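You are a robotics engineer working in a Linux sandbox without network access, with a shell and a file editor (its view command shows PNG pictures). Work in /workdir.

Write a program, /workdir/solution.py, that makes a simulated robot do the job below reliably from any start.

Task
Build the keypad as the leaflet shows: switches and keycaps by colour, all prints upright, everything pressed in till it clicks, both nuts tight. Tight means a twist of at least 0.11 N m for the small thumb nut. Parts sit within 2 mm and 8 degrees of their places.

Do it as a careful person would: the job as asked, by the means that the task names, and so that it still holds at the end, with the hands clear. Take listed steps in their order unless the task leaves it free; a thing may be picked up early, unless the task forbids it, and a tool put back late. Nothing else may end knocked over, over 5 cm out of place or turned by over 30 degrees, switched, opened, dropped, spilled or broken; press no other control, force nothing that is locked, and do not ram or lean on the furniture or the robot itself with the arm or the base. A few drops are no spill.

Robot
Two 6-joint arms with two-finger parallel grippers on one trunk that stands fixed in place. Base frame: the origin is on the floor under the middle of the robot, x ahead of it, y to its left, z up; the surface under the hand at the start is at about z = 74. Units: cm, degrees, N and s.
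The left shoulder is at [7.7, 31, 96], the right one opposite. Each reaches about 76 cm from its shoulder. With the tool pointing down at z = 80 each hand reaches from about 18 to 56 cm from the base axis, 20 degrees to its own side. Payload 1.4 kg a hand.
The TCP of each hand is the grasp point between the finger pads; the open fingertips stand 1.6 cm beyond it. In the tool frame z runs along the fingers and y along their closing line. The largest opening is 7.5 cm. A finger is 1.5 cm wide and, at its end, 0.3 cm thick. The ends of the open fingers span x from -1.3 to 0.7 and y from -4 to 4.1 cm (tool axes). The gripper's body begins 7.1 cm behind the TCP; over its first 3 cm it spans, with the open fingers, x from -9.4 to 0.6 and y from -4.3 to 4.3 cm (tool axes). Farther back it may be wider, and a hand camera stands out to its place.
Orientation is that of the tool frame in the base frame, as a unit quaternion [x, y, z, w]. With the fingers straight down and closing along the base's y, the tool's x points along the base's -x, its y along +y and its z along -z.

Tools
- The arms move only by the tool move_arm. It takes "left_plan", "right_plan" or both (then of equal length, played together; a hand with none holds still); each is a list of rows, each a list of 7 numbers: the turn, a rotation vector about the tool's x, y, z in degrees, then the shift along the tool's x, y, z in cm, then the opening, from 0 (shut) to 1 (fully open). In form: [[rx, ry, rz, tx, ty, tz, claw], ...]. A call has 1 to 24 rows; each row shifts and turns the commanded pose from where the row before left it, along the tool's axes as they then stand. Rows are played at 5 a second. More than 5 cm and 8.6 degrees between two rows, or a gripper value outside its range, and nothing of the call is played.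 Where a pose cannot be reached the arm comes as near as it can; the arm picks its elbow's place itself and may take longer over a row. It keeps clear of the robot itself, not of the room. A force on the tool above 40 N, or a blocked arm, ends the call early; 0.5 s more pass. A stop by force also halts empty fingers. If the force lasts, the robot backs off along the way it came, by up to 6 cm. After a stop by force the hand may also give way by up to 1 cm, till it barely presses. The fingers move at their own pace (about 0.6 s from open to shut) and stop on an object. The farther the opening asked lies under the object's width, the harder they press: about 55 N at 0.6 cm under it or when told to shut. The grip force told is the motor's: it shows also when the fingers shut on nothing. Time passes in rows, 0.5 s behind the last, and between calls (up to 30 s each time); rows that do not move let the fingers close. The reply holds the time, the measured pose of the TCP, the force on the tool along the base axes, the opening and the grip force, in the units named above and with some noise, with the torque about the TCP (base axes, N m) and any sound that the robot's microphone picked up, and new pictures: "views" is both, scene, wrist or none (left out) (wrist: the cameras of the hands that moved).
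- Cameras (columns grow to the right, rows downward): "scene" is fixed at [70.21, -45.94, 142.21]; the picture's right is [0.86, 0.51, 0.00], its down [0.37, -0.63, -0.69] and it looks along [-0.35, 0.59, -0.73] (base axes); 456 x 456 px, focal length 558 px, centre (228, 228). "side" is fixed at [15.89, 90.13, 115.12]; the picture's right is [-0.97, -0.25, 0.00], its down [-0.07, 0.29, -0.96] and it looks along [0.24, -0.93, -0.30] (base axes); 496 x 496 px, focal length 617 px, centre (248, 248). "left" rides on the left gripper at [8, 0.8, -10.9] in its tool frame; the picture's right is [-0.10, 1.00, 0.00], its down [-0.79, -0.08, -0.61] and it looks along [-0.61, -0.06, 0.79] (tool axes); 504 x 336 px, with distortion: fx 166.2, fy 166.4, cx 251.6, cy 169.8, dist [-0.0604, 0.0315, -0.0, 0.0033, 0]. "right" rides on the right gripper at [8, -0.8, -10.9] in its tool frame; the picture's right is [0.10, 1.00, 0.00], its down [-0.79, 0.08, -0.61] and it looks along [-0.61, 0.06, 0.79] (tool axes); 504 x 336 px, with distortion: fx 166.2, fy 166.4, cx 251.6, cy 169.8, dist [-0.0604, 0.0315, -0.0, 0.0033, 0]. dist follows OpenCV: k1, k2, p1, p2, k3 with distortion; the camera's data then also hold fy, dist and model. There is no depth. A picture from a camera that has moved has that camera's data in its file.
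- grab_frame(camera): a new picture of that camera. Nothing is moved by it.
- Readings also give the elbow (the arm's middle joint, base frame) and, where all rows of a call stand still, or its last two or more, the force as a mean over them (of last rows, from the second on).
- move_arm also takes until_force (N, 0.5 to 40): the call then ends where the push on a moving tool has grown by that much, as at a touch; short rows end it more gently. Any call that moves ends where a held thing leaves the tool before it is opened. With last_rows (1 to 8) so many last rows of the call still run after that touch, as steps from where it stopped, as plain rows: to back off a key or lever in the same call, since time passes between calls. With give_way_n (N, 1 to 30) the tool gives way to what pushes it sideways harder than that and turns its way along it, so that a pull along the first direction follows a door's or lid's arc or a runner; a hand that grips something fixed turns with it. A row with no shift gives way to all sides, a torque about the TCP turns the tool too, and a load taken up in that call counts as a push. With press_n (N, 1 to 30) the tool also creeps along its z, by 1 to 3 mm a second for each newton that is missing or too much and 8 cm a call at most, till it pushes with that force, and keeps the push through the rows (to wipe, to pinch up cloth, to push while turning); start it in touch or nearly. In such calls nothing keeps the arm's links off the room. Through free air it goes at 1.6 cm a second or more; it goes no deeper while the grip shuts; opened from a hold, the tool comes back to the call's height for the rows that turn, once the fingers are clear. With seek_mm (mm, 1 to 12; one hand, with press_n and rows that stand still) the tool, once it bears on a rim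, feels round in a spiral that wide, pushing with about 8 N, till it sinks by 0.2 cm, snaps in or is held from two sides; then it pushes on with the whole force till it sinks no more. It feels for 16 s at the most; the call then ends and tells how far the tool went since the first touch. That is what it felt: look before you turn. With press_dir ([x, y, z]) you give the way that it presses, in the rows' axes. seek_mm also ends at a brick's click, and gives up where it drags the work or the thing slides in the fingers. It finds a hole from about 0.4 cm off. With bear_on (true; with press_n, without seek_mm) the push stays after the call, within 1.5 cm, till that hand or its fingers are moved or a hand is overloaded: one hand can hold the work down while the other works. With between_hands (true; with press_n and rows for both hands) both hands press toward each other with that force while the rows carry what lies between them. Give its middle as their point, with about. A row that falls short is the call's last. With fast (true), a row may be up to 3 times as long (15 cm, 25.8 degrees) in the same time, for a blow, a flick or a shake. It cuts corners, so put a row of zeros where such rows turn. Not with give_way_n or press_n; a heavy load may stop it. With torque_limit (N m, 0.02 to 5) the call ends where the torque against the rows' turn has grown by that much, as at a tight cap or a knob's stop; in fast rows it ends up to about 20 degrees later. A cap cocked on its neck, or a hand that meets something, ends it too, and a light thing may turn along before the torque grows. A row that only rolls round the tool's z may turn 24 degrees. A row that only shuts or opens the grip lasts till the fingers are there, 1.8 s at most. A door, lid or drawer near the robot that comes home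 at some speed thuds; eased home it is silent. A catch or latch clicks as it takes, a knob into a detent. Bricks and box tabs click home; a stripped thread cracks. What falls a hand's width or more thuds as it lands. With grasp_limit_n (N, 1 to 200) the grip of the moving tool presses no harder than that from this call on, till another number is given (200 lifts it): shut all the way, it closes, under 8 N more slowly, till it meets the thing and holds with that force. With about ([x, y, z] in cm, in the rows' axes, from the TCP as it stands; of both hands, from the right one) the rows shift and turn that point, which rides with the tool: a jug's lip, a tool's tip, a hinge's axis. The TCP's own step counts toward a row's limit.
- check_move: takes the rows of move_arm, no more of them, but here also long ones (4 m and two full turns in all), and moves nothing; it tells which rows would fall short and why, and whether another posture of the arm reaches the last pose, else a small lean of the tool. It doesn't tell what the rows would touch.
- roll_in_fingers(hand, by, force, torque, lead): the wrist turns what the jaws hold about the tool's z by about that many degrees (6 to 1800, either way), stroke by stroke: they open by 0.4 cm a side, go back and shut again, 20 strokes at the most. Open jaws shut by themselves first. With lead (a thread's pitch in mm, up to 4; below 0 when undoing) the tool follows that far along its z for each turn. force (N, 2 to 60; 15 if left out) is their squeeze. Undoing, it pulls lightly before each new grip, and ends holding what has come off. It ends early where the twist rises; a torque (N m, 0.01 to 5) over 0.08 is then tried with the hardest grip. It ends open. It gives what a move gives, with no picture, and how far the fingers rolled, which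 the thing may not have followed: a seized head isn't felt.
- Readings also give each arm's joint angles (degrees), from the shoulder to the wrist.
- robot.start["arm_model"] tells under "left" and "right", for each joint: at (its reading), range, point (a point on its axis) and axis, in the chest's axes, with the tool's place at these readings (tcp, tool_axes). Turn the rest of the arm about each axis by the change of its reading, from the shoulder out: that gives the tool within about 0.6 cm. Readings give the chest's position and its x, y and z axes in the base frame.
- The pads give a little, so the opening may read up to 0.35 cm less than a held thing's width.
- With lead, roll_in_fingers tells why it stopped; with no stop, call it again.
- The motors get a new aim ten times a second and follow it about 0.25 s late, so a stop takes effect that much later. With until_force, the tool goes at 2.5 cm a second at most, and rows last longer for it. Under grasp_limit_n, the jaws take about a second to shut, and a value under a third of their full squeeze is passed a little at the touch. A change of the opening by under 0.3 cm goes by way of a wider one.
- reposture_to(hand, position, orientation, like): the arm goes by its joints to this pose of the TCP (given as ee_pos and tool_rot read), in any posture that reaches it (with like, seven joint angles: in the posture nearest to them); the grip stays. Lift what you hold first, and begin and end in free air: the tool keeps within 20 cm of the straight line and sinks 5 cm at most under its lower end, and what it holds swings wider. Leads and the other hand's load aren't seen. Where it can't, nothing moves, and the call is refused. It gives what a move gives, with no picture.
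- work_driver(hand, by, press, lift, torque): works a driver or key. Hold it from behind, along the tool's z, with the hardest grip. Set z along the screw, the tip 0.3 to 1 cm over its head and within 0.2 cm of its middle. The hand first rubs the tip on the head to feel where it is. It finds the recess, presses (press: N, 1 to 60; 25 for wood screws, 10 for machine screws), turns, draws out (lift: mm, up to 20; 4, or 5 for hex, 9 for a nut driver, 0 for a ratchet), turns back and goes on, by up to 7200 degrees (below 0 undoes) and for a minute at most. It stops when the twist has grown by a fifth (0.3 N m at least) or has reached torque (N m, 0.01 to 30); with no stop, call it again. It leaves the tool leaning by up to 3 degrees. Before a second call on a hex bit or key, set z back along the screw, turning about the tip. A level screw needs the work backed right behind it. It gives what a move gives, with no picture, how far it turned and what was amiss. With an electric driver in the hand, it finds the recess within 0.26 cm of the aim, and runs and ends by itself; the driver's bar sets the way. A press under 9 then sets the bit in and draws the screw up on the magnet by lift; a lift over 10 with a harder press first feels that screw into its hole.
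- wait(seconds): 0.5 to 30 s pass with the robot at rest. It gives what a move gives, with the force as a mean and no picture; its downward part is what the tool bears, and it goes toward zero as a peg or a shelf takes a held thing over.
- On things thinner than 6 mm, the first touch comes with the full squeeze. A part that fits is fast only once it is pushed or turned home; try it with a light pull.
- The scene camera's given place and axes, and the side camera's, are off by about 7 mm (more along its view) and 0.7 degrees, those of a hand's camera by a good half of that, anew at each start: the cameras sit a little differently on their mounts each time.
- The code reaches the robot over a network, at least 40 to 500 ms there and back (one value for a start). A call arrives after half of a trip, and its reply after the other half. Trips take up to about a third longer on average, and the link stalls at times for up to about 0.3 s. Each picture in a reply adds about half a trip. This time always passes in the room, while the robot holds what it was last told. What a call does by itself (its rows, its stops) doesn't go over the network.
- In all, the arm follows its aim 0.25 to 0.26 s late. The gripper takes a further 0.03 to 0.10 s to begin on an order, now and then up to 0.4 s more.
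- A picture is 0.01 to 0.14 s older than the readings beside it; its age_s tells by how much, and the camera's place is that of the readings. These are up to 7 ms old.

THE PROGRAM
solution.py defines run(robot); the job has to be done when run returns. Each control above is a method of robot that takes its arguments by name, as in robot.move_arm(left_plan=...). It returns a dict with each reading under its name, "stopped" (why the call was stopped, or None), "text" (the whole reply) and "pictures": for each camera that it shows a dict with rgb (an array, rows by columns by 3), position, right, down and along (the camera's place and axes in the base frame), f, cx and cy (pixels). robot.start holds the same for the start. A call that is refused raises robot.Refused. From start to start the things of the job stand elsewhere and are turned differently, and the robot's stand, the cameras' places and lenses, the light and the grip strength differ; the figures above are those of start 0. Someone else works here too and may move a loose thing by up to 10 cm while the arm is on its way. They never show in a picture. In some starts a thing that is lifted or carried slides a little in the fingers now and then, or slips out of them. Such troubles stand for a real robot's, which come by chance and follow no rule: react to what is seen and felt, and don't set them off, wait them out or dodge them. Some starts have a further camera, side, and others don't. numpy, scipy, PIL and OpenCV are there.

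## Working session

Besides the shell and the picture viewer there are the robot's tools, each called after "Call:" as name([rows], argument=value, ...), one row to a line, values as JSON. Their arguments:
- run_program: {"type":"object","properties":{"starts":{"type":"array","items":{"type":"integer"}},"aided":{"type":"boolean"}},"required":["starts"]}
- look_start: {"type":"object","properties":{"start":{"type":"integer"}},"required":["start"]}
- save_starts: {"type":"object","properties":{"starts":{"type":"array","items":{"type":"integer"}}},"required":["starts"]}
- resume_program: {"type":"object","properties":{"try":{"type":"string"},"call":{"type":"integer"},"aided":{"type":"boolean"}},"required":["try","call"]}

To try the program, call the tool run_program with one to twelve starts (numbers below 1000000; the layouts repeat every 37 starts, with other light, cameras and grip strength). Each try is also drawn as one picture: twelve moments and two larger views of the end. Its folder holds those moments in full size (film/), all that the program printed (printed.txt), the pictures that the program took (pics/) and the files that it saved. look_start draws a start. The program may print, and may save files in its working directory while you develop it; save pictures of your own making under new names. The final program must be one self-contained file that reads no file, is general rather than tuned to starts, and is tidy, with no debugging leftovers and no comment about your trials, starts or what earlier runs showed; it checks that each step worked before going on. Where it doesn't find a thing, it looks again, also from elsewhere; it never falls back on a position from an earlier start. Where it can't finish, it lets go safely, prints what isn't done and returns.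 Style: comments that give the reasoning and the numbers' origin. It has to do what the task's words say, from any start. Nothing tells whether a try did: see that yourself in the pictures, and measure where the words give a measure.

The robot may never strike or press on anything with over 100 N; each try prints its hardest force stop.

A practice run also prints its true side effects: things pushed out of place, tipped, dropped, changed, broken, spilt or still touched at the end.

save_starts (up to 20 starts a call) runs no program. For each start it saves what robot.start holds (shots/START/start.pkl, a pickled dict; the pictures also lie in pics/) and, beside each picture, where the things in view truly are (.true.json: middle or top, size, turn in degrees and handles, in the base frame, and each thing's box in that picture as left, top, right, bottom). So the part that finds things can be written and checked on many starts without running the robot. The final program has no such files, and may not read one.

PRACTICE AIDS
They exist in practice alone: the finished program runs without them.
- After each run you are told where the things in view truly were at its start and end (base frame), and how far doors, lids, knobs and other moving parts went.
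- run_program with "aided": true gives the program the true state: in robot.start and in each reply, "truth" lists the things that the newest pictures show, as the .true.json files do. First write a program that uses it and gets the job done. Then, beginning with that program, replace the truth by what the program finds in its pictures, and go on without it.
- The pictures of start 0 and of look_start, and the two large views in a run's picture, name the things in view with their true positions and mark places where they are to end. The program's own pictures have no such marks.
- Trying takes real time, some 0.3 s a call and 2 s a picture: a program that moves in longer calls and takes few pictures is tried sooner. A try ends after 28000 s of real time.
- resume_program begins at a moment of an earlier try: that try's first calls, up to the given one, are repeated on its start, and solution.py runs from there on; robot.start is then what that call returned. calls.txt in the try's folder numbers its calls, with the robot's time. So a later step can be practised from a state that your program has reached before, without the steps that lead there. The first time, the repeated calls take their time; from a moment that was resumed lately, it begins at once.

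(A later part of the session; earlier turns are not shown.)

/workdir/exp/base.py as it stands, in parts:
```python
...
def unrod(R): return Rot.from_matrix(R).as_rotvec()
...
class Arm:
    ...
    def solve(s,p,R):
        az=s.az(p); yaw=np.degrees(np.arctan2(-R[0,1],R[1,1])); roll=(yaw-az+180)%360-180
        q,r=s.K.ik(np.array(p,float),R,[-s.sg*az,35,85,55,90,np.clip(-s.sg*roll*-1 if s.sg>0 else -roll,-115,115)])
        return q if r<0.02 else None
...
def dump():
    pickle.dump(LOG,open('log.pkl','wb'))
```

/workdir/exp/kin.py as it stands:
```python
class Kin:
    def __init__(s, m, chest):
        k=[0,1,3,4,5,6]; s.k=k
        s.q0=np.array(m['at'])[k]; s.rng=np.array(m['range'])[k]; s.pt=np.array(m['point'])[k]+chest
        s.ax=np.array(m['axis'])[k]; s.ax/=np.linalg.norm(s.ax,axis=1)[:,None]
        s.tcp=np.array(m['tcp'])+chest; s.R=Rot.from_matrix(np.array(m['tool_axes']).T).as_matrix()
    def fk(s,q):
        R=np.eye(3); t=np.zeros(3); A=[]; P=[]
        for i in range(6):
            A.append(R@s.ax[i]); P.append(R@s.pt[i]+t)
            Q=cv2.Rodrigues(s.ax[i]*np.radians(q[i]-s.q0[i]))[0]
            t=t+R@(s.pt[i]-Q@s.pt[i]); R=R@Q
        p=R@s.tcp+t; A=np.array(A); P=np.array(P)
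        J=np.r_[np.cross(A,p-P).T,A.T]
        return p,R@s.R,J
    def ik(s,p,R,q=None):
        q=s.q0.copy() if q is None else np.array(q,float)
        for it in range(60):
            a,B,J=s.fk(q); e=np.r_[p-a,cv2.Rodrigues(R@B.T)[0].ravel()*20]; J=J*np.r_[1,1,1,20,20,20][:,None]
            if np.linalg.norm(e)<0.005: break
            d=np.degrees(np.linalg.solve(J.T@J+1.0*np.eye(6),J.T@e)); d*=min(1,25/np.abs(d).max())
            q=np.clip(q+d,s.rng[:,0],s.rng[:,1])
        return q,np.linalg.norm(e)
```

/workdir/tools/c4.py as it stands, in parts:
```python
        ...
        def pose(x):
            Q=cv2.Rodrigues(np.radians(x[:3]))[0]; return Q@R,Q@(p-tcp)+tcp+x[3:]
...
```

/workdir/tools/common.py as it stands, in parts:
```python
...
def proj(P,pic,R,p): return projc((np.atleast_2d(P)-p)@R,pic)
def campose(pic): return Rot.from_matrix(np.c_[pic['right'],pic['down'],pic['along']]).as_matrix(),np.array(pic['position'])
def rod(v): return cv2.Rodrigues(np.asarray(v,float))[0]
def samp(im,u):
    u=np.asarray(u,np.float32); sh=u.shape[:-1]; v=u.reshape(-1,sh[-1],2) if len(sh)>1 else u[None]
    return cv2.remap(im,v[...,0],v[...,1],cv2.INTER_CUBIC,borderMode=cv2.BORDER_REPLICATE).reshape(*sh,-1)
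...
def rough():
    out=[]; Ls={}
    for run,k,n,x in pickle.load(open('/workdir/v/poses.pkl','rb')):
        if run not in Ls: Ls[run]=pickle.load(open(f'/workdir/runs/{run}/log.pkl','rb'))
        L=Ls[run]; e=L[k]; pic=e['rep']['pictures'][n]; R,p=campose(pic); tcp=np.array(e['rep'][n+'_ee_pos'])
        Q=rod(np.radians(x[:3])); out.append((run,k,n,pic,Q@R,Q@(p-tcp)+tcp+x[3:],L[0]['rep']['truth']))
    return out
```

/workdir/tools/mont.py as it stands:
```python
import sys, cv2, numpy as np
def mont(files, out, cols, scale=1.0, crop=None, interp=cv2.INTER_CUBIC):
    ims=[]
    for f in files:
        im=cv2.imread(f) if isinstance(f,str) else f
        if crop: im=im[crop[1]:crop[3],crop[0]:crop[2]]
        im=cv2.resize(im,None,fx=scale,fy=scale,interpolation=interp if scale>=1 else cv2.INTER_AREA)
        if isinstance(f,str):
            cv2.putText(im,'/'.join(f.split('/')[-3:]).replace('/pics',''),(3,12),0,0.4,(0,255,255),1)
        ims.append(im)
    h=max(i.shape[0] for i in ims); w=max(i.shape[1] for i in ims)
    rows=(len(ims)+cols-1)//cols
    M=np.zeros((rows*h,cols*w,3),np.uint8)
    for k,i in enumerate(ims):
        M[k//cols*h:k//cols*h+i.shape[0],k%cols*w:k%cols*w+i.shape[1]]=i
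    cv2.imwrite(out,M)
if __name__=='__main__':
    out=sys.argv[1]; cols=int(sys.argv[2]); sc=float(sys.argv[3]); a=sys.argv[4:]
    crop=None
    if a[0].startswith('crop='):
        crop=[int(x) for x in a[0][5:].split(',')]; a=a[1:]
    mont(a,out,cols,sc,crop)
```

View /workdir/v/a.png

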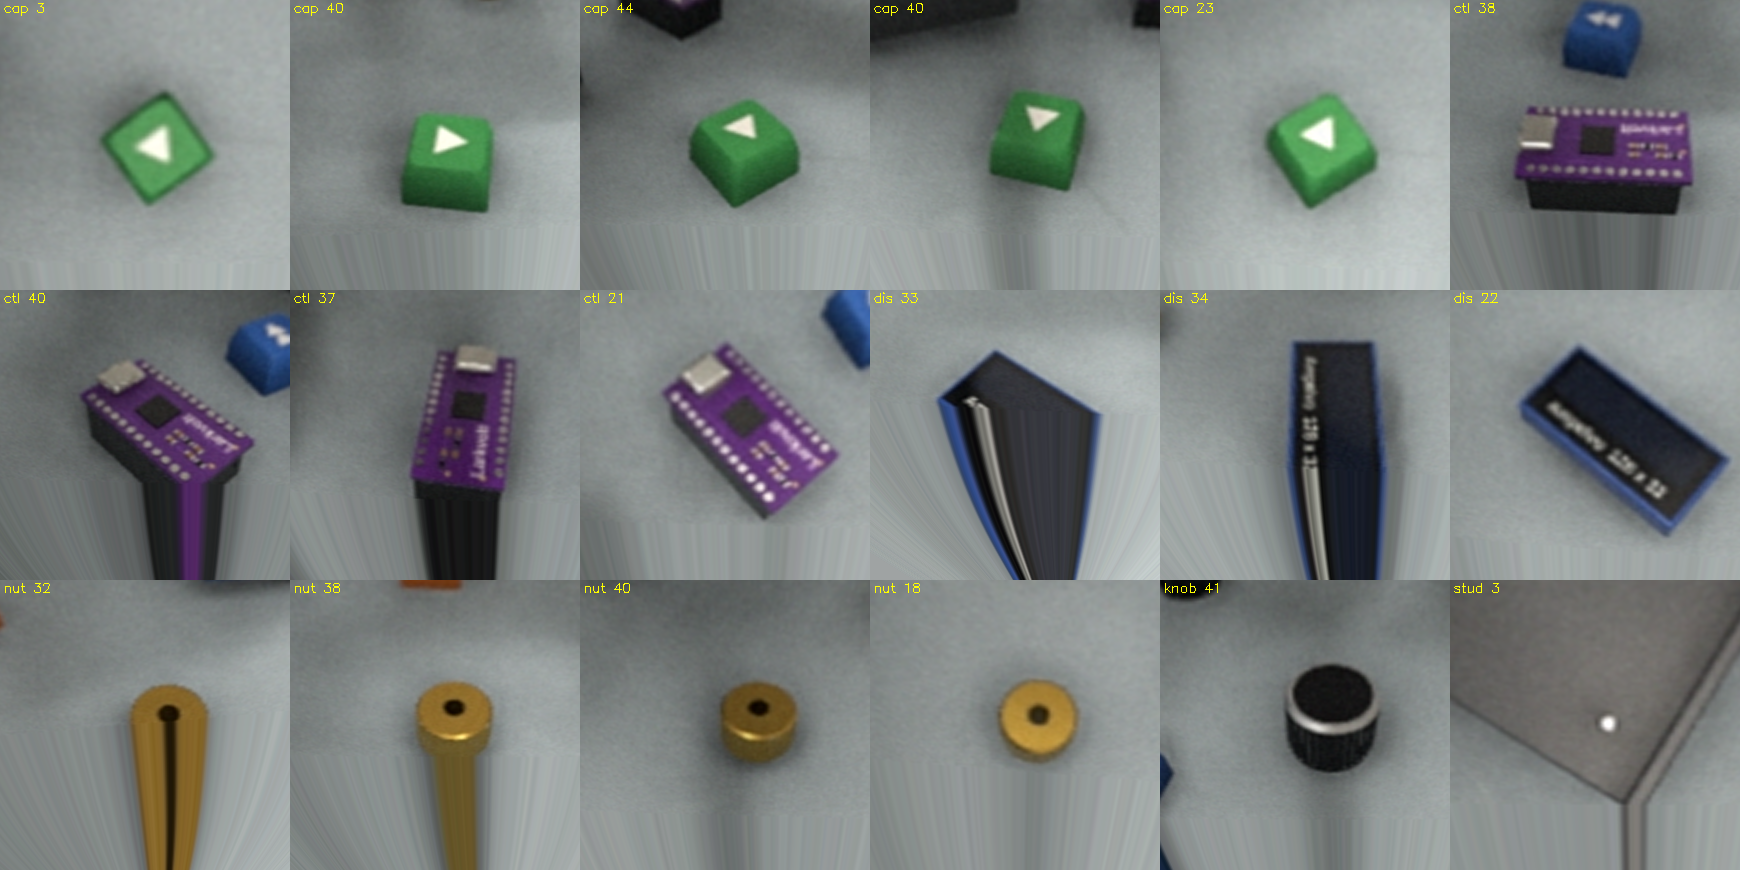

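View /workdir/v/b.png

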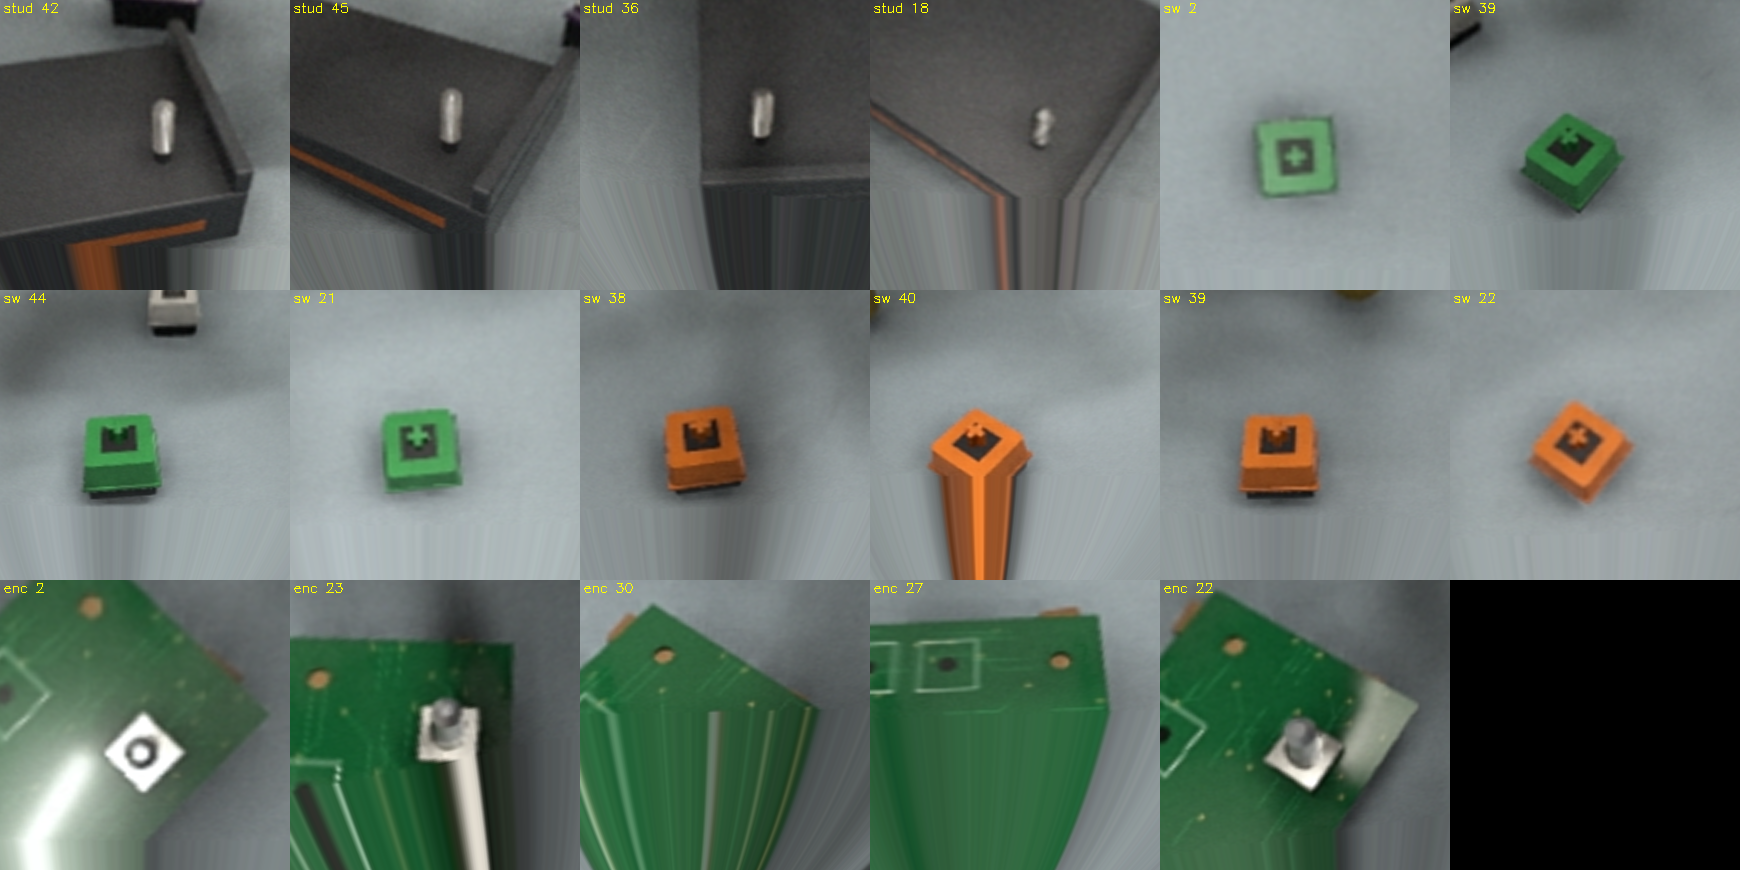

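```bash
cd /workdir; ls runs exp tools; cat > tools/c7.py <<'E'
exec(open('tools/common.py').read())
L=pickle.load(open('runs/007_start0/log.pkl','rb'))
ims=[]
for e in L:
    if e['tag']=='fing':
        im=e['rep']['pictures'][e['arm']]['rgb'][120:336,110:400,::-1]
        ims.append((255*(im/255.)**0.55).astype(np.uint8)); print(e['rep'][e['arm']+'_grip_width'])
mont([ims[i] for i in (0,1,4,5,6,9)],'v/a.png',3,2)
E
python3 tools/c7.py
```

```text
exp:
base.py
e1.py
e2.py
e3.py
kin.py

runs:
004_start15
005_start0
006_start0
006_start15
006_start29
006_start8
007_start0

tools:
c1.py
c2.py
c3.py
c4.py
c5.py
c6.py
common.py
mont.py
t1.py
tab.py
0.0
1.5
3.4
5.61
7.51
0.0
1.5
3.4
5.61
7.51
```

View /workdir/v/a.png

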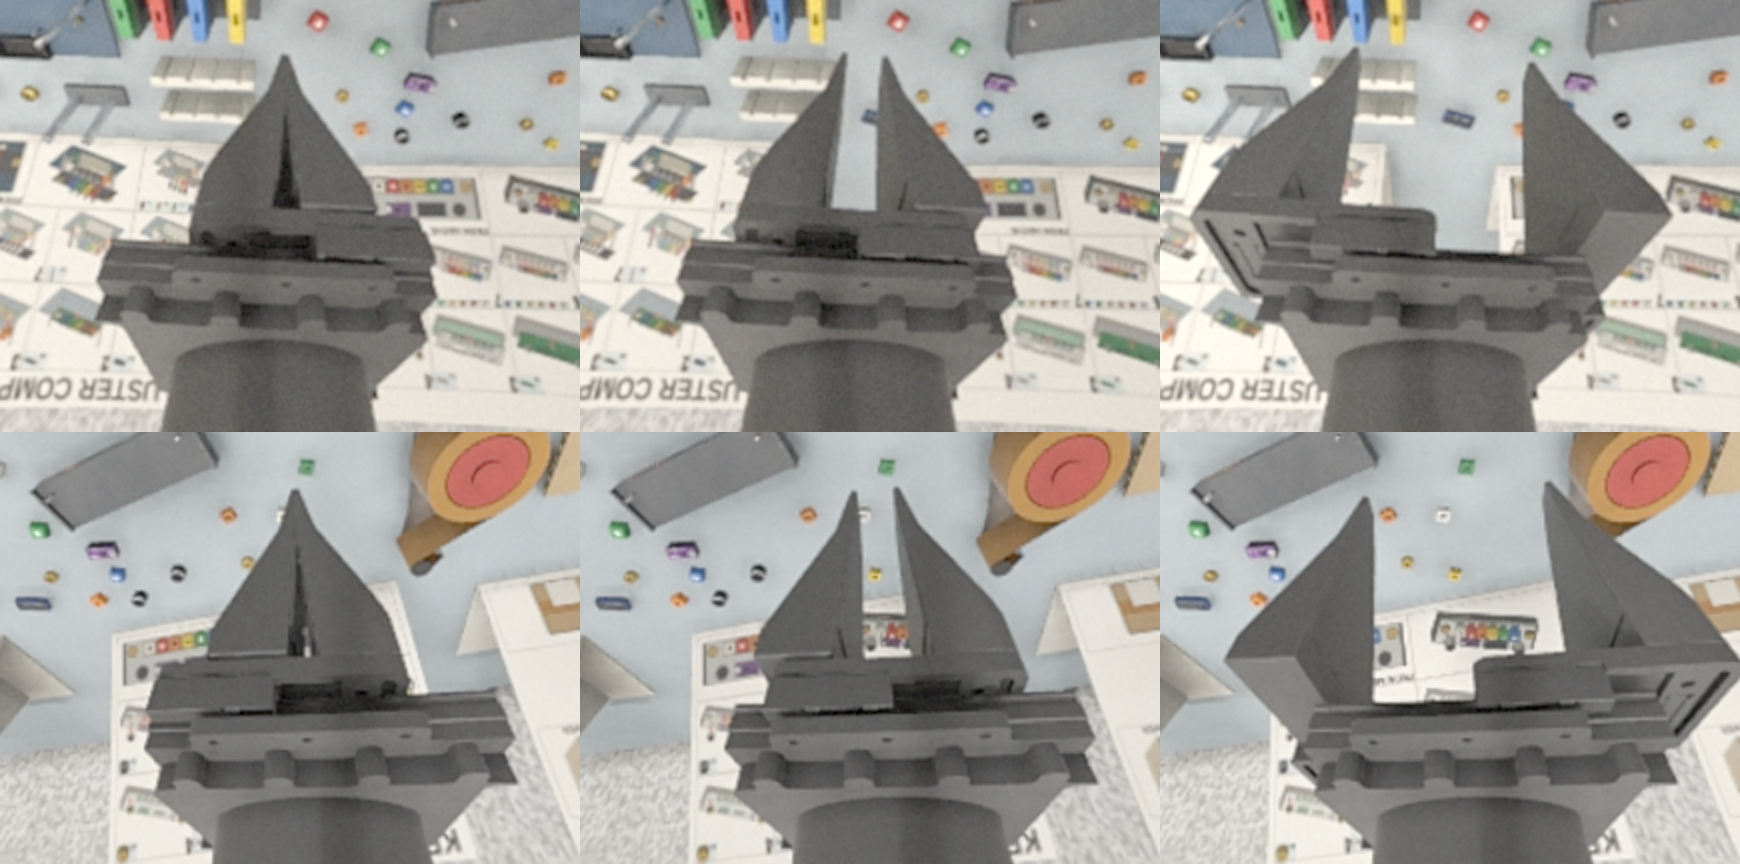

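```bash
cd /workdir; cat > tools/c8.py <<'E'
exec(open('tools/common.py').read())
np.set_printoptions(precision=3, suppress=True, linewidth=160)
# given mounts
M={}
for n in('left','right'):
    a=[];b=[]
    for s in range(37):
        d=pickle.load(open(f'shots/{s}/start.pkl','rb')); pic=d['pictures'][n]; R,p=campose(pic)
        T=Rot.from_quat(d[n+'_tool_rot']).as_matrix(); a.append((p-d[n+'_ee_pos'])@T); b.append(unrod(T.T@R))
    print(n,np.mean(a,0),np.std(a,0),np.degrees(np.mean(b,0)),np.degrees(np.std(b,0))); M[n]=(rod(np.mean(b,0)),np.mean(a,0)); print(M[n][0].T)
pickle.dump(M,open('v/mount.pkl','wb'))
L=pickle.load(open('runs/007_start0/log.pkl','rb')); ims=[]
for e in [e for e in L if e['tag']=='fing' and e['arm']=='right'][1::3]:
    n=e['arm']; pic=e['rep']['pictures'][n]; w=e['rep'][n+'_grip_width']
    im=cv2.resize((255*(pic['rgb'][135:255,150:350,::-1]/255.)**0.5).astype(np.uint8),None,fx=4.5,fy=4.5,interpolation=cv2.INTER_CUBIC)
    for sg in(-1,1):
        P=np.array([(0.6,2.2,-4.3),(0.7,1.2,-2),(0.7,0.6,0),(0.7,0.3,1.6),(0.7,0,1.6),(-0.8,0,1.6),(-5,0.1,-3.5)])+[0,w/2,0]; P[:,1]*=sg
        u=(proj(P,pic,*M[n])-[150,135]+0.5)*4.5
        cv2.polylines(im,[u.astype(np.int32)],False,(0,0,255))
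    ims.append(im)
mont(ims,'v/a.png',2,1)
E
python3 tools/c8.py
```

```text
left [  8.011   0.775 -10.831] [0.088 0.082 0.029] [-28.467 -31.356  91.763] [0.079 0.065 0.067]
[[-0.097  0.995 -0.   ]
 [-0.787 -0.077 -0.612]
 [-0.609 -0.059  0.791]]
right [  8.006  -0.777 -10.839] [0.066 0.052 0.021] [-30.586 -27.706  81.097] [0.069 0.07  0.06 ]
[[ 0.098  0.995 -0.   ]
 [-0.787  0.077 -0.612]
 [-0.609  0.06   0.791]]
```

View /workdir/v/a.png

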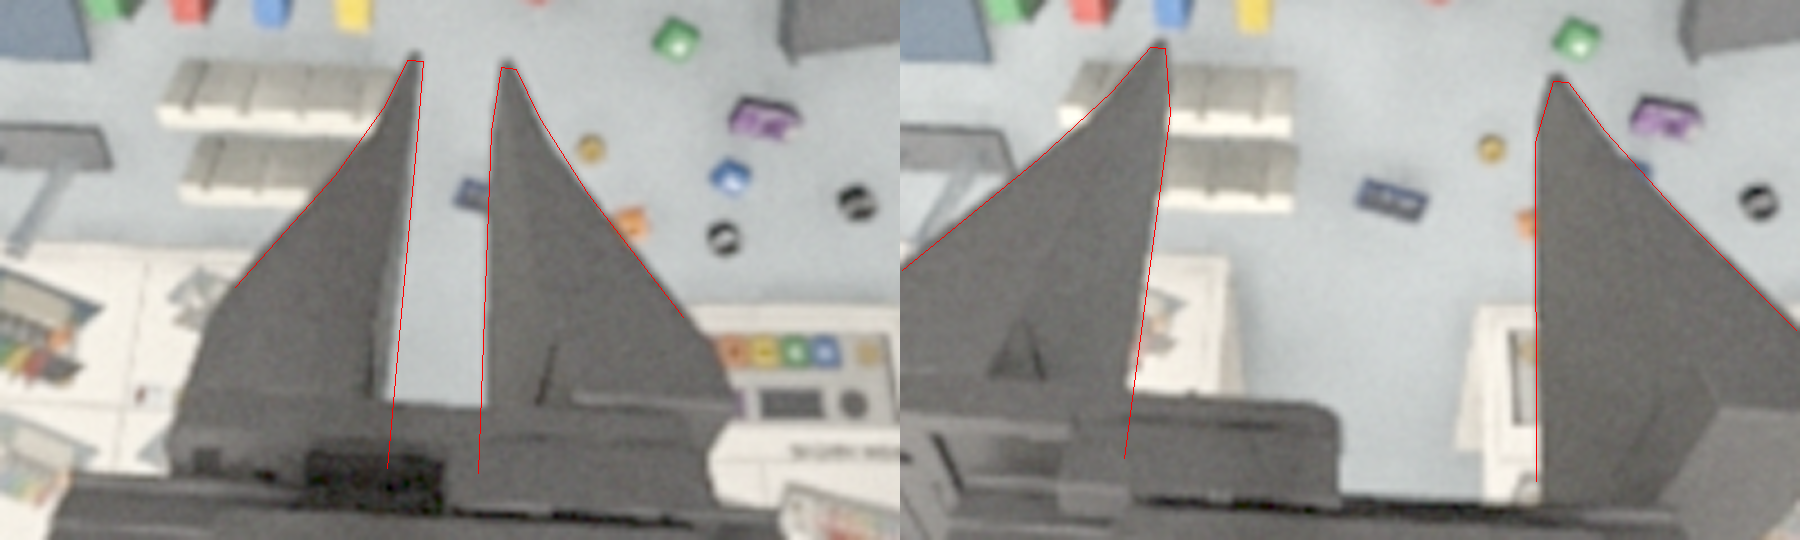

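```bash
cd /workdir; cat > tools/c9.py <<'E'
exec(open('tools/common.py').read())
np.set_printoptions(precision=3, suppress=True, linewidth=160)
for run in('006_start0','006_start15','006_start8'):
  L=pickle.load(open(f'runs/{run}/log.pkl','rb'))
  for n in('left','right'):
    a=[];b=[];W=[]
    for e in L:
        if e['tag']=='cal' and e['arm']==n:
            d=e['rep']; pic=d['pictures'][n]; R,p=campose(pic)
            T=Rot.from_quat(d[n+'_tool_rot']).as_matrix(); a.append((p-d[n+'_ee_pos'])@T); b.append(unrod(T.T@R)); W.append(T)
    a=np.array(a); print(run,n,np.mean(a,0),np.std(a,0),np.degrees(np.mean(b,0)),np.degrees(np.std(b,0)))
    A=np.concatenate([np.c_[np.eye(3),T.T] for T in W]); x=np.linalg.lstsq(A,a.ravel(),rcond=0.1)[0]; print('   with world offset',x,(a.ravel()-A@x).std())
E
python3 tools/c9.py
cat > tools/fing.py <<'E'
exec(open('tools/common.py').read())
np.set_printoptions(precision=3, suppress=True, linewidth=160)
M=pickle.load(open('v/mount.pkl','rb'))
V=[]
for s in range(37):
    d=pickle.load(open(f'shots/{s}/start.pkl','rb'))
    for n in('left','right'): V.append((s,n,d['pictures'][n],d[n+'_grip_width']))
L=pickle.load(open('runs/007_start0/log.pkl','rb'))
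V+=[(0,e['arm'],e['rep']['pictures'][e['arm']],e['rep'][e['arm']+'_grip_width']) for e in L if e['tag']=='fing' and e['rep'][e['arm']+'_grip_width']>1]*3
keys=sorted({v[:2] for v in V})
G0=np.array([(0.6,2.2,-4.3),(0.7,1.2,-2),(0.7,0.75,-0.8),(0.7,0.45,0.4),(0.7,0.25,1.6),(0.7,0,1.6),(-0.8,0,1.6),(-2.2,0.0,0),(-4.0,0.1,-2.2)])
NS=[10,5,5,5,1,3,5,6]
def pts(G,w):
    P=[];D=[]
    for sg in(-1,1):
        H=(G+[0,w/2,0])*[1,sg,1]
        for i,k in enumerate(NS):
            s=((np.arange(k)+0.5)/k)[:,None]; P.append(H[i]+s*(H[i+1]-H[i])); D.append(np.tile((H[i+1]-H[i])*sg,(k,1)))
    D=np.concatenate(D); return np.concatenate(P),D/np.linalg.norm(D,axis=1)[:,None]
def cam(n,x): return rod(x[:3])@M[n][0],M[n][1]+x[3:]
G=G0.copy(); X={k:np.zeros(6) for k in keys}
for r in(10,7,5,4,3,2,2,1.5,1.5,1.5):
    rows=[];rhs=[];NG=G.size; N=NG+6*len(keys); Hs=np.zeros((N,N)); gs=np.zeros(N); allres=[]
    for s,n,pic,w in V:
        x=X[s,n]; P,D=pts(G,w); u=proj(P,pic,*cam(n,x)); tg=proj(P+0.01*D,pic,*cam(n,x))-u; tg/=np.linalg.norm(tg,axis=1)[:,None]; nn=np.c_[tg[:,1],-tg[:,0]]
        nn*=-np.sign(nn[0,0])
        ss=np.arange(-r-1,r+1.01,0.5); pr=samp(pic['rgb'].astype(np.float32),u[:,None]+ss[None,:,None]*nn[:,None]).mean(2)
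        g=pr[:,2:]-pr[:,:-2]; ss=ss[1:-1]; k=(g[:,1:-1]*np.exp(-0.5*(ss[1:-1]/r)**2)).argmax(1)+1; i=np.arange(len(k))
        a,b,c=g[i,k-1],g[i,k],g[i,k+1]; ok=(b>15)&(b>=a)&(b>=c); d=ss[k]+0.25*(a-c)/np.minimum(a-2*b+c,-1e-6)
        J=np.zeros((len(P),NG+6))
        for j in range(NG): J[:,j]=((proj(pts(G+1e-3*np.eye(NG)[j].reshape(G.shape),w)[0],pic,*cam(n,x))-u)*nn).sum(1)/1e-3
        for j in range(6): J[:,NG+j]=((proj(P,pic,*cam(n,x+1e-4*np.eye(6)[j]))-u)*nn).sum(1)/1e-4
        wt=ok/(1+(d/(0.3*r))**2)/0.3**2; o=NG+6*keys.index((s,n)); ix=np.r_[:NG,o:o+6]
        Hs[np.ix_(ix,ix)]+=(J.T*wt)@J; gs[ix]+=(J.T*wt)@d; allres.append(np.where(ok,d,np.nan))
    sg=np.tile([0.1,0.3,0.1],len(G)); sg[[12,14,15,17,20]]=0.002
    if r>4: sg*=0.01
    pr=np.r_[sg,np.tile([0.005]*3+[0.25]*3,len(keys))]; cur=np.r_[(G-G0).ravel(),np.concatenate([X[k] for k in keys])]
    dx=np.linalg.solve(Hs+np.diag(pr**-2),gs-cur/pr**2); G=G+dx[:NG].reshape(G.shape)
    for i,k in enumerate(keys): X[k]=X[k]+dx[NG+6*i:NG+6*i+6]
    allres=np.array(allres); print(r,np.nanmedian(abs(allres)),np.isfinite(allres).mean())
print(G); print(np.nanmedian(allres,0).round(1))
for n in('left','right'):
    x=np.array([X[k] for k in keys if k[1]==n]); x[:,:3]=np.degrees(x[:,:3]); print(n,x.mean(0),x.std(0),x[0])
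E
python3 tools/fing.py
```

```text
006_start0 left [  7.963   0.77  -10.837] [0.05  0.08  0.018] [-28.454 -31.384  91.708] [0.072 0.05  0.055]
   with world offset [ 8.046  0.841 -5.446 -0.19   0.053  5.39 ] 0.37900628813324455
006_start0 right [  7.984  -0.745 -10.848] [0.038 0.053 0.013] [-30.542 -27.719  81.046] [0.041 0.062 0.045]
   with world offset [ 8.062 -0.897 -5.47  -0.178 -0.061  5.377] 0.3582293514236873
006_start15 left [  8.003   0.743 -10.853] [0.075 0.046 0.017] [-28.444 -31.338  91.699] [0.062 0.047 0.049]
   with world offset [ 8.147  0.742 -5.526 -0.136  0.093  5.327] 0.33453502459922263
006_start15 right [  7.977  -0.808 -10.857] [0.033 0.049 0.015] [-30.597 -27.699  81.026] [0.05 0.05 0.06]
   with world offset [ 7.995 -0.895 -5.423 -0.127 -0.069  5.433] 0.24647707350826462
006_start8 left [  8.012   0.836 -10.844] [0.06  0.059 0.015] [-28.529 -31.391  91.729] [0.085 0.089 0.047]
   with world offset [ 8.099  0.755 -5.481 -0.022  0.076  5.364] 0.22210673391129168
006_start8 right [  7.992  -0.753 -10.856] [0.05  0.038 0.018] [-30.513 -27.703  81.052] [0.095 0.089 0.063]
   with world offset [ 7.966 -0.593 -5.385 -0.119 -0.144  5.47 ] 0.2857897955990348
10 2.4604740664362907 0.8845663265306123
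7 0.3307504951953888 0.9149234693877552
5 0.17411667108535767 0.9154336734693878
4 0.14131398499011993 0.9006377551020408
3 0.1127232164144516 0.8802295918367347
2 0.09833108633756638 0.8436224489795918
2 0.09414757043123245 0.8447704081632653
1.5 0.09210454672574997 0.8082908163265307
1.5 0.08945672959089279 0.8118622448979592
1.5 0.08908843249082565 0.8110969387755103
[[ 0.696  2.092 -4.305]
 [ 0.697  1.131 -2.006]
 [ 0.683  0.744 -1.03 ]
 [ 0.678  0.49   0.45 ]
 [ 0.7    0.26   1.6  ]
 [ 0.7    0.008  1.6  ]
 [-0.413  0.005  1.601]
 [-1.876  0.033  0.038]
 [-3.942  0.176 -2.252]]
[-0.   0.   0.  -0.  -0.  -0.  -0.   0.  -0.  -0.   0.  -0.  -0.  -0.   0.  -0.  -0.  -0.1 -0.  -0.   0.   0.1 -0.   0.  -0.1 -0.  -0.   0.   0.1 -0.1 -0.1
  0.   0.1  0.  -0.  -0.1 -0.  -0.  -0.  -0.1 -0.   0.   0.   0.   0.   0.   0.   0.  -0.  -0.   0.  -0.  -0.  -0.   0.   0.   0.   0.   0.  -0.   0.   0.
 -0.   0.  -0.  -0.  -0.  -0.  -0.  -0.   0.   0.   0.   0.   0.  -0.   0.   0.1  0.1  0. ]
left [-0.076  0.029 -0.083  0.072  0.056 -0.04 ] [0.22  0.139 0.162 0.299 0.253 0.321] [ 0.026  0.093 -0.016 -0.148 -0.528  0.148]
right [-0.117 -0.021 -0.023  0.041  0.037 -0.107] [0.235 0.21  0.179 0.337 0.276 0.37 ] [-0.065  0.108 -0.037 -0.002 -0.006 -0.389]
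```

```bash
cd /workdir; mkdir -p src; cat > src/a_geom.py <<'E'
import re

import cv2
import numpy as np
from scipy import ndimage
from scipy.spatial.transform import Rotation

TABLE = 74.0            # height of the table top, from the task
UP = np.array([0.0, 0.0, 1.0])


# ---------------------------------------------------------------- poses

def turn(vector):
    """Rotation matrix of a rotation vector (radians)."""
    return cv2.Rodrigues(np.asarray(vector, float))[0]


def turn_vector(R):
    return Rotation.from_matrix(R).as_rotvec()


def about_x(degrees):
    return turn([np.radians(degrees), 0, 0])


def about_y(degrees):
    return turn([0, np.radians(degrees), 0])


def about_z(degrees):
    return turn([0, 0, np.radians(degrees)])


def wrap(degrees, period=360.0):
    return (degrees + period / 2) % period - period / 2


def norm(v):
    return float(np.linalg.norm(v))


def unit(v):
    return v / np.linalg.norm(v, axis=-1, keepdims=True)


class Pose:
    """A rigid motion: `a * b` chains two, `a(points)` moves points."""

    def __init__(self, p=(0, 0, 0), R=np.eye(3)):
        self.p, self.R = np.array(p, float), np.array(R, float)

    def __mul__(self, other):
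        return Pose(self(other.p), self.R @ other.R)

    def __call__(self, points):
        return np.asarray(points, float) @ self.R.T + self.p

    def inv(self):
        return Pose(-self.p @ self.R, self.R.T)

    def moved(self, shift):
        return Pose(self.p + shift, self.R)

    def raised(self, height):
        return self.moved(height * UP)

    def nudged(self, step):
        """Turned about its own origin by step[:3], then shifted by step[3:] (outer axes)."""
        return Pose(self.p + step[3:], turn(step[:3]) @ self.R)

    def minus(self, other):
        """The step that nudges `other` to this pose."""
        return np.r_[turn_vector(self.R @ other.R.T), self.p - other.p]

    @property
    def yaw(self):
        return float(np.degrees(np.arctan2(self.R[1, 0], self.R[0, 0])))

    @property
    def tilt(self):
        return float(np.degrees(np.arccos(np.clip(self.R[2, 2], -1, 1))))


def standing(x, y, yaw=0.0, z=TABLE):
    return Pose([x, y, z], about_z(yaw))
E
cat > src/b_shapes.py <<'E'


# ---------------------------------------------------------------- shapes

EDGE_STEP = 0.2         # cm between edge samples: two to three pixels in a near picture


def rectangle(x, y, z, w, h):
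    return np.array([[x + i * w / 2, y + j * h / 2, z] for i, j in ((-1, -1), (1, -1), (1, 1), (-1, 1))])


def circle(x, y, z, r, n=20):
    a = np.arange(n) * 2 * np.pi / n
    return np.c_[x + r * np.cos(a), y + r * np.sin(a), np.full(n, z)]


def edge_samples(a, b, normal1, normal2, outline_only):
    """Rows of (point, direction, the two faces' normals, flag) along one edge.
    Long edges keep clear of their corners, which blur rounds off."""
    length = norm(b - a)
    n = max(1, int(length / (EDGE_STEP * (2 if length > 5 else 1))) - 1)
    margin = min(0.5, EDGE_STEP / length)
    return [np.r_[a + s * (b - a), (b - a) / length, normal1, normal2, outline_only]
            for s in np.linspace(margin, 1 - margin, n + 2)[1:-1] if n == 1] or \
           [np.r_[a + s * (b - a), (b - a) / length, normal1, normal2, outline_only]
            for s in np.linspace(margin, 1 - margin, n)]


def solid(*rings, edges='outline'):
    """A convex body through level rings of corners, from the bottom up. edges: 'outline'
    (its silhouette shows), 'top' (the top's rim shows too) or 'none' (it only hides things)."""
    n = len(rings[0])
    sides = [unit(np.cross(np.roll(lo, -1, 0) - lo, hi - lo)) for lo, hi in zip(rings, rings[1:])]
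    faces = [np.tile(-UP, (n, 1)), *sides, np.tile(UP, (n, 1))]
    normals = np.vstack([-UP, UP, *sides])
    offsets = np.sum(normals * np.vstack([rings[0][0], rings[-1][0], *rings[:-1]]), 1)
    samples = []
    for k, ring in enumerate(rings if edges != 'none' else ()):
        last = k == len(rings) - 1
        for i in range(n):
            samples += edge_samples(ring[i], ring[(i + 1) % n], faces[k][i], faces[k + 1][i],
                                    not (last and edges == 'top'))
            if not last and norm(rings[k + 1][i] - ring[i]) > 2 * EDGE_STEP:
                samples += edge_samples(ring[i], rings[k + 1][i], sides[k][i - 1], sides[k][i], True)
    return Shape(samples, [(normals, offsets, np.vstack(rings))])


def mark(ring):
    """The border of a hole or a print on a level face."""
    return Shape([s for a, b in zip(ring, np.roll(ring, -1, 0)) for s in edge_samples(a, b, UP, UP, False)], [])


class Shape:
    """What a thing shows in a picture: samples along its edges, and convex bodies that hide them."""

    def __init__(self, samples, bodies):
        self.samples, self.bodies = np.array(samples, float).reshape(-1, 13), bodies

    def __add__(self, other):
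        return Shape(np.vstack([self.samples, other.samples]), self.bodies + other.bodies)

    def at(self, pose):
        s = self.samples
        moved = np.c_[pose(s[:, :3]), (s[:, 3:12].reshape(-1, 3) @ pose.R.T).reshape(-1, 9), s[:, 12]]
        return Shape(moved, [(n @ pose.R.T, d + n @ pose.R.T @ pose.p, pose(c)) for n, d, c in self.bodies])

    def hiding(self):
        return Shape([], self.bodies)

    def corners(self):
        return np.vstack([c for _, _, c in self.bodies])

    def hides(self, points, eye, skin=0.02):
        """Which lines from the points to the eye pass through a body (shrunk by skin)?"""
        hidden = np.zeros(len(points), bool)
        for normals, offsets, _ in self.bodies:
            room = offsets - skin - points @ normals.T
            pace = (eye - points) @ normals.T
            at = room / np.where(abs(pace) < 1e-9, 1e-9, pace)
            hidden |= np.where(pace < 0, at, 0).max(1, initial=0) < np.where(pace >= 0, at, 1).min(1, initial=1)
        return hidden

    def seen_from(self, eye):
        s = self.samples
        to_eye = eye - s[:, :3]
        front1, front2 = np.sum(to_eye * s[:, 6:9], 1) > 0, np.sum(to_eye * s[:, 9:12], 1) > 0
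        s = s[(front1 != front2) | (front1 & (s[:, 12] == 0))]
        return s[~self.hides(s[:, :3], eye)]
E
cat > src/d_shot.py <<'E'


# ---------------------------------------------------------------- pictures

# Silhouette of a finger as its hand's camera sees it: (x, distance from the pad's face, z)
# in tool axes, down the front edge, round the tip and up the back edge. Measured in pictures.
FINGER = np.array([(0.70, 2.09, -4.30), (0.70, 1.13, -2.01), (0.68, 0.74, -1.03), (0.68, 0.49, 0.45),
                   (0.70, 0.26, 1.60), (0.70, 0.01, 1.60), (-0.41, 0.0, 1.60), (-1.88, 0.03, 0.04),
                   (-3.94, 0.18, -2.25)])
FINGER_ROOT = np.array([(-4.5, 0.0, -4.0), (0.7, 0.0, -6.5), (0.7, 2.6, -6.5), (0.7, 2.3, -4.6)])
PALM = np.array([(0.7, -4.6, -4.8), (0.7, 4.6, -4.8), (0.7, 4.9, -8.0), (0.0, 4.0, -13.5),
                 (0.0, -4.0, -13.5), (0.7, -4.9, -8.0)])
TIP = 1.6               # the fingertips stand so far beyond the TCP, from the task


def finger(outline, opening, side):
    return (outline + [0, opening / 2, 0]) * [1, side, 1]


def sample(image, pixels):
    """Interpolated image values at an array of pixel places with two axes before the last."""
    pixels = pixels.astype(np.float32)
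    return cv2.remap(image, pixels[..., 0], pixels[..., 1], cv2.INTER_CUBIC, borderMode=cv2.BORDER_REPLICATE)


class Shot:
    """A picture of a hand's camera. `pose` is the best known place of the camera in the room."""

    def __init__(self, picture, mount, opening):
        self.rgb = picture['rgb'].astype(np.float32)
        self.focal = np.array([picture['f'], picture['fy']])
        self.centre = np.array([picture['cx'], picture['cy']])
        self.lens = np.array(picture['dist'], float)
        self.opening = opening
        self.pose = Pose()
        self.set_mount(mount)

    def set_mount(self, mount):
        """Note where the camera rides on the tool, and which pixels the gripper leaves clear."""
        self.mount = mount
        clear = np.zeros(self.rgb.shape[:2], np.uint8)
        clear[2:-2, 2:-2] = 1
        outline = np.vstack([FINGER, FINGER_ROOT])
        for corners in (finger(outline, self.opening, -1), finger(outline, self.opening, 1), PALM):
            pixels = self.pixels(mount.inv()(corners))
            cv2.fillPoly(clear, [np.round(pixels * 16).astype(np.int32)], 0, shift=4)
        self.clearance = cv2.distanceTransform(clear, cv2.DIST_L2, 3)

    def pixels(self, points):
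        """Pixels of points given in camera axes (OpenCV's lens model)."""
        k1, k2, p1, p2, k3 = self.lens
        x, y = np.moveaxis(points[..., :2] / np.maximum(points[..., 2:], 0.5), -1, 0)
        r = x * x + y * y
        gain = 1 + r * (k1 + r * (k2 + r * k3))
        bent = np.stack([x * gain + 2 * p1 * x * y + p2 * (r + 2 * x * x),
                         y * gain + p1 * (r + 2 * y * y) + 2 * p2 * x * y], -1)
        return np.clip(bent * self.focal + self.centre, -2e3, 2e3)

    def project(self, points):
        return self.pixels(self.pose.inv()(points))

    def rays(self, pixels):
        camera = np.array([[self.focal[0], 0, self.centre[0]], [0, self.focal[1], self.centre[1]], [0, 0, 1]])
        flat = cv2.undistortPoints(np.array(pixels, float).reshape(-1, 1, 2), camera, self.lens)[:, 0]
        return unit(np.c_[flat, np.ones(len(flat))]) @ self.pose.R.T

    def on_level(self, pixels, z):
        rays = self.rays(pixels)
        return self.pose.p + rays * (z - self.pose.p[2]) / np.minimum(rays[:, 2:], -0.05)

    def clear(self, pixels, margin=1.5):
        """Which pixels lie in the picture and off the gripper?"""
        rows, columns = self.clearance.shape
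        u = np.clip(np.round(pixels[..., 0]), 0, columns - 1).astype(int)
        v = np.clip(np.round(pixels[..., 1]), 0, rows - 1).astype(int)
        return self.clearance[v, u] > margin

    def edges_near(self, pixels, normals, reach):
        """How far along each normal the strongest near edge lies (pixels), and its step in colour."""
        along = np.arange(-reach - 1, reach + 1.01, 0.5)
        profile = sample(self.rgb, pixels[:, None] + along[:, None] * normals[:, None])
        slope = np.linalg.norm(profile[:, 2:] - profile[:, :-2], axis=2)
        left, middle, right = slope[:, :-2], slope[:, 1:-1], slope[:, 2:]
        along = along[2:-2]
        peaks = np.where((middle >= left) & (middle > right), middle, 0)
        best = np.arange(len(pixels)), np.argmax(peaks * np.exp(-0.7 * (along / reach) ** 2), 1)
        bend = np.minimum(left[best] - 2 * middle[best] + right[best], -1e-6)
        return along[best[1]] + 0.25 * np.clip((left[best] - right[best]) / bend, -1, 1), peaks[best]


class Fit:
    """A shape's pose, refined until its edges lie on a picture's edges.

    spread: the prior's standard deviations about the guess (three turns in radians, three
    shifts in cm, room axes). info: what the picture alone tells of those six numbers.
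    share: the part of the edges in clear view that were found. count: how many that is."""

    MIN_STEP = 9.0      # grey levels per pixel; the grain stays below it
    EDGE_SD = 0.45      # pixels; more than one sample's scatter, as neighbours err alike

    def __init__(self, shot, shape, guess, spread, reach=3.0, behind=None):
        self.pose, self.info, self.share, self.count, self.in_view = guess, np.zeros((6, 6)), 0.0, 0, 0.0
        prior = np.diag(np.asarray(spread, float) ** -2)
        reaches = [r for r in (12, 9, 9, 6, 6, 4.5, 4.5, 3, 3, 2, 2, 1.5, 1.5) if r <= reach]
        for k, r in enumerate(reaches):
            if k % 3 == 0:
                samples = shape.seen_from(self.pose.inv()(shot.pose.p))
                whole = len(samples)
                if behind is not None:
                    samples = samples[~behind.hides(self.pose(samples[:, :3]), shot.pose.p, -0.12)]
            points = self.pose(samples[:, :3])
            pixels = shot.project(points)
            clear = shot.clear(pixels, 1.0 + 0.5 * r)
            if clear.sum() < 5:
                self.share, self.count = 0.0, 0
                return
            points, pixels = points[clear], pixels[clear]
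            tangent = shot.project(points + 0.01 * samples[clear, 3:6] @ self.pose.R.T) - pixels
            normals = unit(tangent[:, ::-1] * [1, -1] + 1e-12)
            offset, strength = shot.edges_near(pixels, normals, r)
            rate = np.stack([np.sum((shot.project(points + 0.01 * e) - pixels) * normals, 1) * 100
                             for e in np.eye(3)], 1)
            J = np.c_[np.cross(points - self.pose.p, rate), rate]
            found = strength > self.MIN_STEP
            pull, step = prior @ guess.minus(self.pose), np.zeros(6)
            for width in (0.6, 0.3, 0.2, 0.2):
                weight = found * np.minimum(1, strength / 30) / (1 + ((offset - J @ step) / (width * r)) ** 2)
                self.info = (J.T * weight) @ J / self.EDGE_SD ** 2
                step = np.linalg.solve(self.info + prior, (J.T * weight) @ offset / self.EDGE_SD ** 2 + pull)
            self.pose = self.pose.nudged(step)
        self.count = int(np.sum(found & (abs(offset - J @ step) < 0.6)))
        self.share, self.in_view = self.count / len(found), len(found) / whole
        self.last = (pixels, normals, offset - J @ step, weight, J, samples[clear])
E
cat > src/c_parts.py <<'E'


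# ---------------------------------------------------------------- the keypad's parts
LENGTH, WIDTH = 16.8, 5.6
KEYS = [(1.905 * (i - 2.5), -1.5) for i in range(6)]
STUDS = [(-7.4, -1.5), (7.4, -1.5)]
SHAFTS = [(-6.0, 1.5), (6.0, 1.5)]
def make(kind, v):
    R, C = rectangle, circle
    def join(l): return sum(l[1:], l[0])
    if kind == 'plate':
        t = 0.5
        return join([solid(R(0,0,0,LENGTH,WIDTH), R(0,0,t,LENGTH,WIDTH), edges='none'), mark(R(0,0,t,LENGTH+v[9],WIDTH+v[9])),
            *[mark(R(x,y,t,v[0],v[0])) for x,y in KEYS], *[mark(R(x,y,t,v[1],v[1])) for x,y in SHAFTS],
            *[mark(C(x,y,t,v[2],8)) for x,y in STUDS], mark(R(v[3],1.5,t,v[4],v[5])), mark(R(v[6],1.5,t,v[7],v[8]))])
    if kind == 'board':
        t = v[0]
        return join([solid(R(0,0,0,v[5],v[6]), R(0,0,t,v[5],v[6])), *[mark(C(x,y,t,v[1],8)) for x,y in STUDS], *[mark(C(x,y,t,v[2],8)) for x,y in KEYS],
            *[solid(R(x,y,t,v[3],v[3]), R(x,y,v[4],v[3],v[3]), edges='top') + solid(C(x,y,v[4],0.3,8), C(x,y,2.1,0.3,8), edges='none') for x,y in SHAFTS]])
    if kind == 'base':
        return join([solid(R(0,0,v[0],v[1],v[2]), R(0,0,v[3],v[1],v[2])),
            *[solid(R(s*v[4],0,v[3],v[5],v[6]), R(s*v[4],0,v[7],v[5],v[6])) for s in (-1,1)],
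            *[solid(C(x,y,v[3]+0.2,v[8],12), C(x,y,v[9],v[8],12)) for x,y in STUDS]])
    if kind == 'cap':
        return solid(R(0,0,0,v[0],v[0]), R(0,0,v[1],v[2],v[2]), R(0,0,v[3],v[4],v[4]))
    if kind == 'switch':
        return solid(R(0,0,0,v[0],v[0]), R(0,0,v[1],1.38,1.38)) + solid(R(0,0,v[1],v[2],v[2]), R(0,0,v[3],v[4],v[4]), edges='top') + mark(R(0,0,v[3],v[5],v[5])) + solid(R(0,0,v[3],.4,.4), R(0,0,1.5,.4,.4), edges='none')
    if kind == 'nut':
        return solid(C(0,0,v[3],v[0]), C(0,0,v[1],v[0])) + mark(C(0,0,v[4],v[2],8))
    if kind == 'knob':
        return solid(C(0,0,0,v[0]), C(0,0,v[1],v[2])) + mark(C(0,0,v[3],v[4]))
    if kind == 'display':
        return solid(R(0,0,0,v[0],v[1]), R(0,0,v[2],v[0],v[1])) + solid(R(0,0,v[2],v[3],v[4]), R(0,0,v[5],v[3],v[4]))
    if kind == 'controller':
        return solid(R(0,0,0,v[0],v[1]), R(0,0,v[2],v[0],v[1])) + solid(R(v[10],0,v[2],v[3],v[4]), R(v[10],0,v[5],v[3],v[4])) + solid(R(v[6],0,v[5],v[7],v[8]), R(v[6],0,v[9],v[7],v[8]), edges='top')
DIMS = dict(plate=[1.4,1.3,0.22,-2.2,3.05,1.04,2.3,3.1,1.8,0], board=[0.16,0.22,0.2,1.2,0.65,16.8,5.6], base=[0.1,17.8,5.6,1.2,8.72,0.35,5.6,1.8,0.2,3.2],
    cap=[1.78,0.8,1.6,1.1,1.35], switch=[1.3,0.5,1.56,1.15,1.3,0.7], nut=[0.78,1.05,0.2,0.05,1.1], knob=[0.98,1.35,0.95,1.5,0.8],
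    display=[3.0,1.0,0.9,4.0,1.9,1.2], controller=[3.0,1.6,1.1,3.35,1.8,1.22,1.35,0.7,0.85,1.55,0])
E
cat > tools/ba0.py <<'E'
exec(open('tools/common.py').read())
for f in('a_geom','b_shapes','c_parts','d_shot'): exec(open(f'src/{f}.py').read())
M={n:Pose(p,R) for n,(R,p) in pickle.load(open('v/mount.pkl','rb')).items()}
def kind_of(name):
    for k,w in(('base','base'),('board','board'),('plate','plate'),('nut','nut'),('knob','knob'),('display','display'),('controller','controller'),('switch','key switch'),('cap','keycap')):
        if w in name: return k
def draw(shot,items,sc=2):
    im=cv2.resize(shot.rgb[:,:,::-1].astype(np.uint8),None,fx=sc,fy=sc,interpolation=cv2.INTER_CUBIC)
    for sh,pose,*col in items:
        s=sh.seen_from(pose.inv()(shot.pose.p)); u=shot.project(pose(s[:,:3]))
        for a in u[shot.clear(u)]: cv2.circle(im,tuple(np.round((a+0.5)*sc-0.5).astype(int)),0 if sc<3 else 1,col[0] if col else(255,0,255),-1)
    return im
E
cat > tools/ba1.py <<'E'
exec(open('tools/ba0.py').read())
SH={k:make(k,v) for k,v in DIMS.items()}
out=[];ims=[]
for run,k,n,pic,R,p,T in rough():
    if run=='006_start29': continue
    s=Shot(pic,M[n],7.5); s.pose=Pose(p,R)
    poses=[(kind_of(t['name']),standing(*t['centre'][:2],t['yaw'],t['foot_top_z'][0])) for t in T]
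    world=sum((SH[a].at(b) for a,b in poses[1:]),SH[poses[0][0]].at(poses[0][1]))
    f=Fit(s,world.at(Pose(-p)),Pose(p),[0.03]*3+[0.7]*3,6)
    s.pose=(f.pose*Pose(-p)).inv()*s.pose
    out.append((run,k,n,s.pose.p,s.pose.R,f.share))
    if len(out)%20==3: ims.append(draw(s,[(world,Pose())])[:400]); 
print(np.array([o[-1] for o in out]).round(2))
pickle.dump(out,open('v/poses2.pkl','wb'))
mont(ims[:4],'v/a.png',2,0.9)
E
time python3 tools/ba1.py
```

```text
[0.71 0.61 0.66 0.71 0.34 0.67 0.63 0.67 0.66 0.57 0.79 0.61 0.76 0.64 0.59 0.75 0.68 0.58 0.64 0.73 0.71 0.74 0.72 0.59 0.73 0.68 0.74 0.73 0.74 0.75 0.79
 0.6  0.72 0.73 0.63 0.78 0.8  0.65 0.81 0.65 0.74 0.81 0.67 0.74 0.8  0.7  0.31 0.81 0.72 0.7  0.8  0.67 0.68 0.76 0.67 0.76 0.59 0.78 0.79 0.75 0.73 0.62
 0.78 0.74 0.75 0.77 0.71 0.86 0.72 0.86 0.68 0.77 0.76 0.76 0.8  0.66 0.76 0.67 0.78 0.77]
real	0m5.608s
user	0m5.473s
sys	0m0.218s
```

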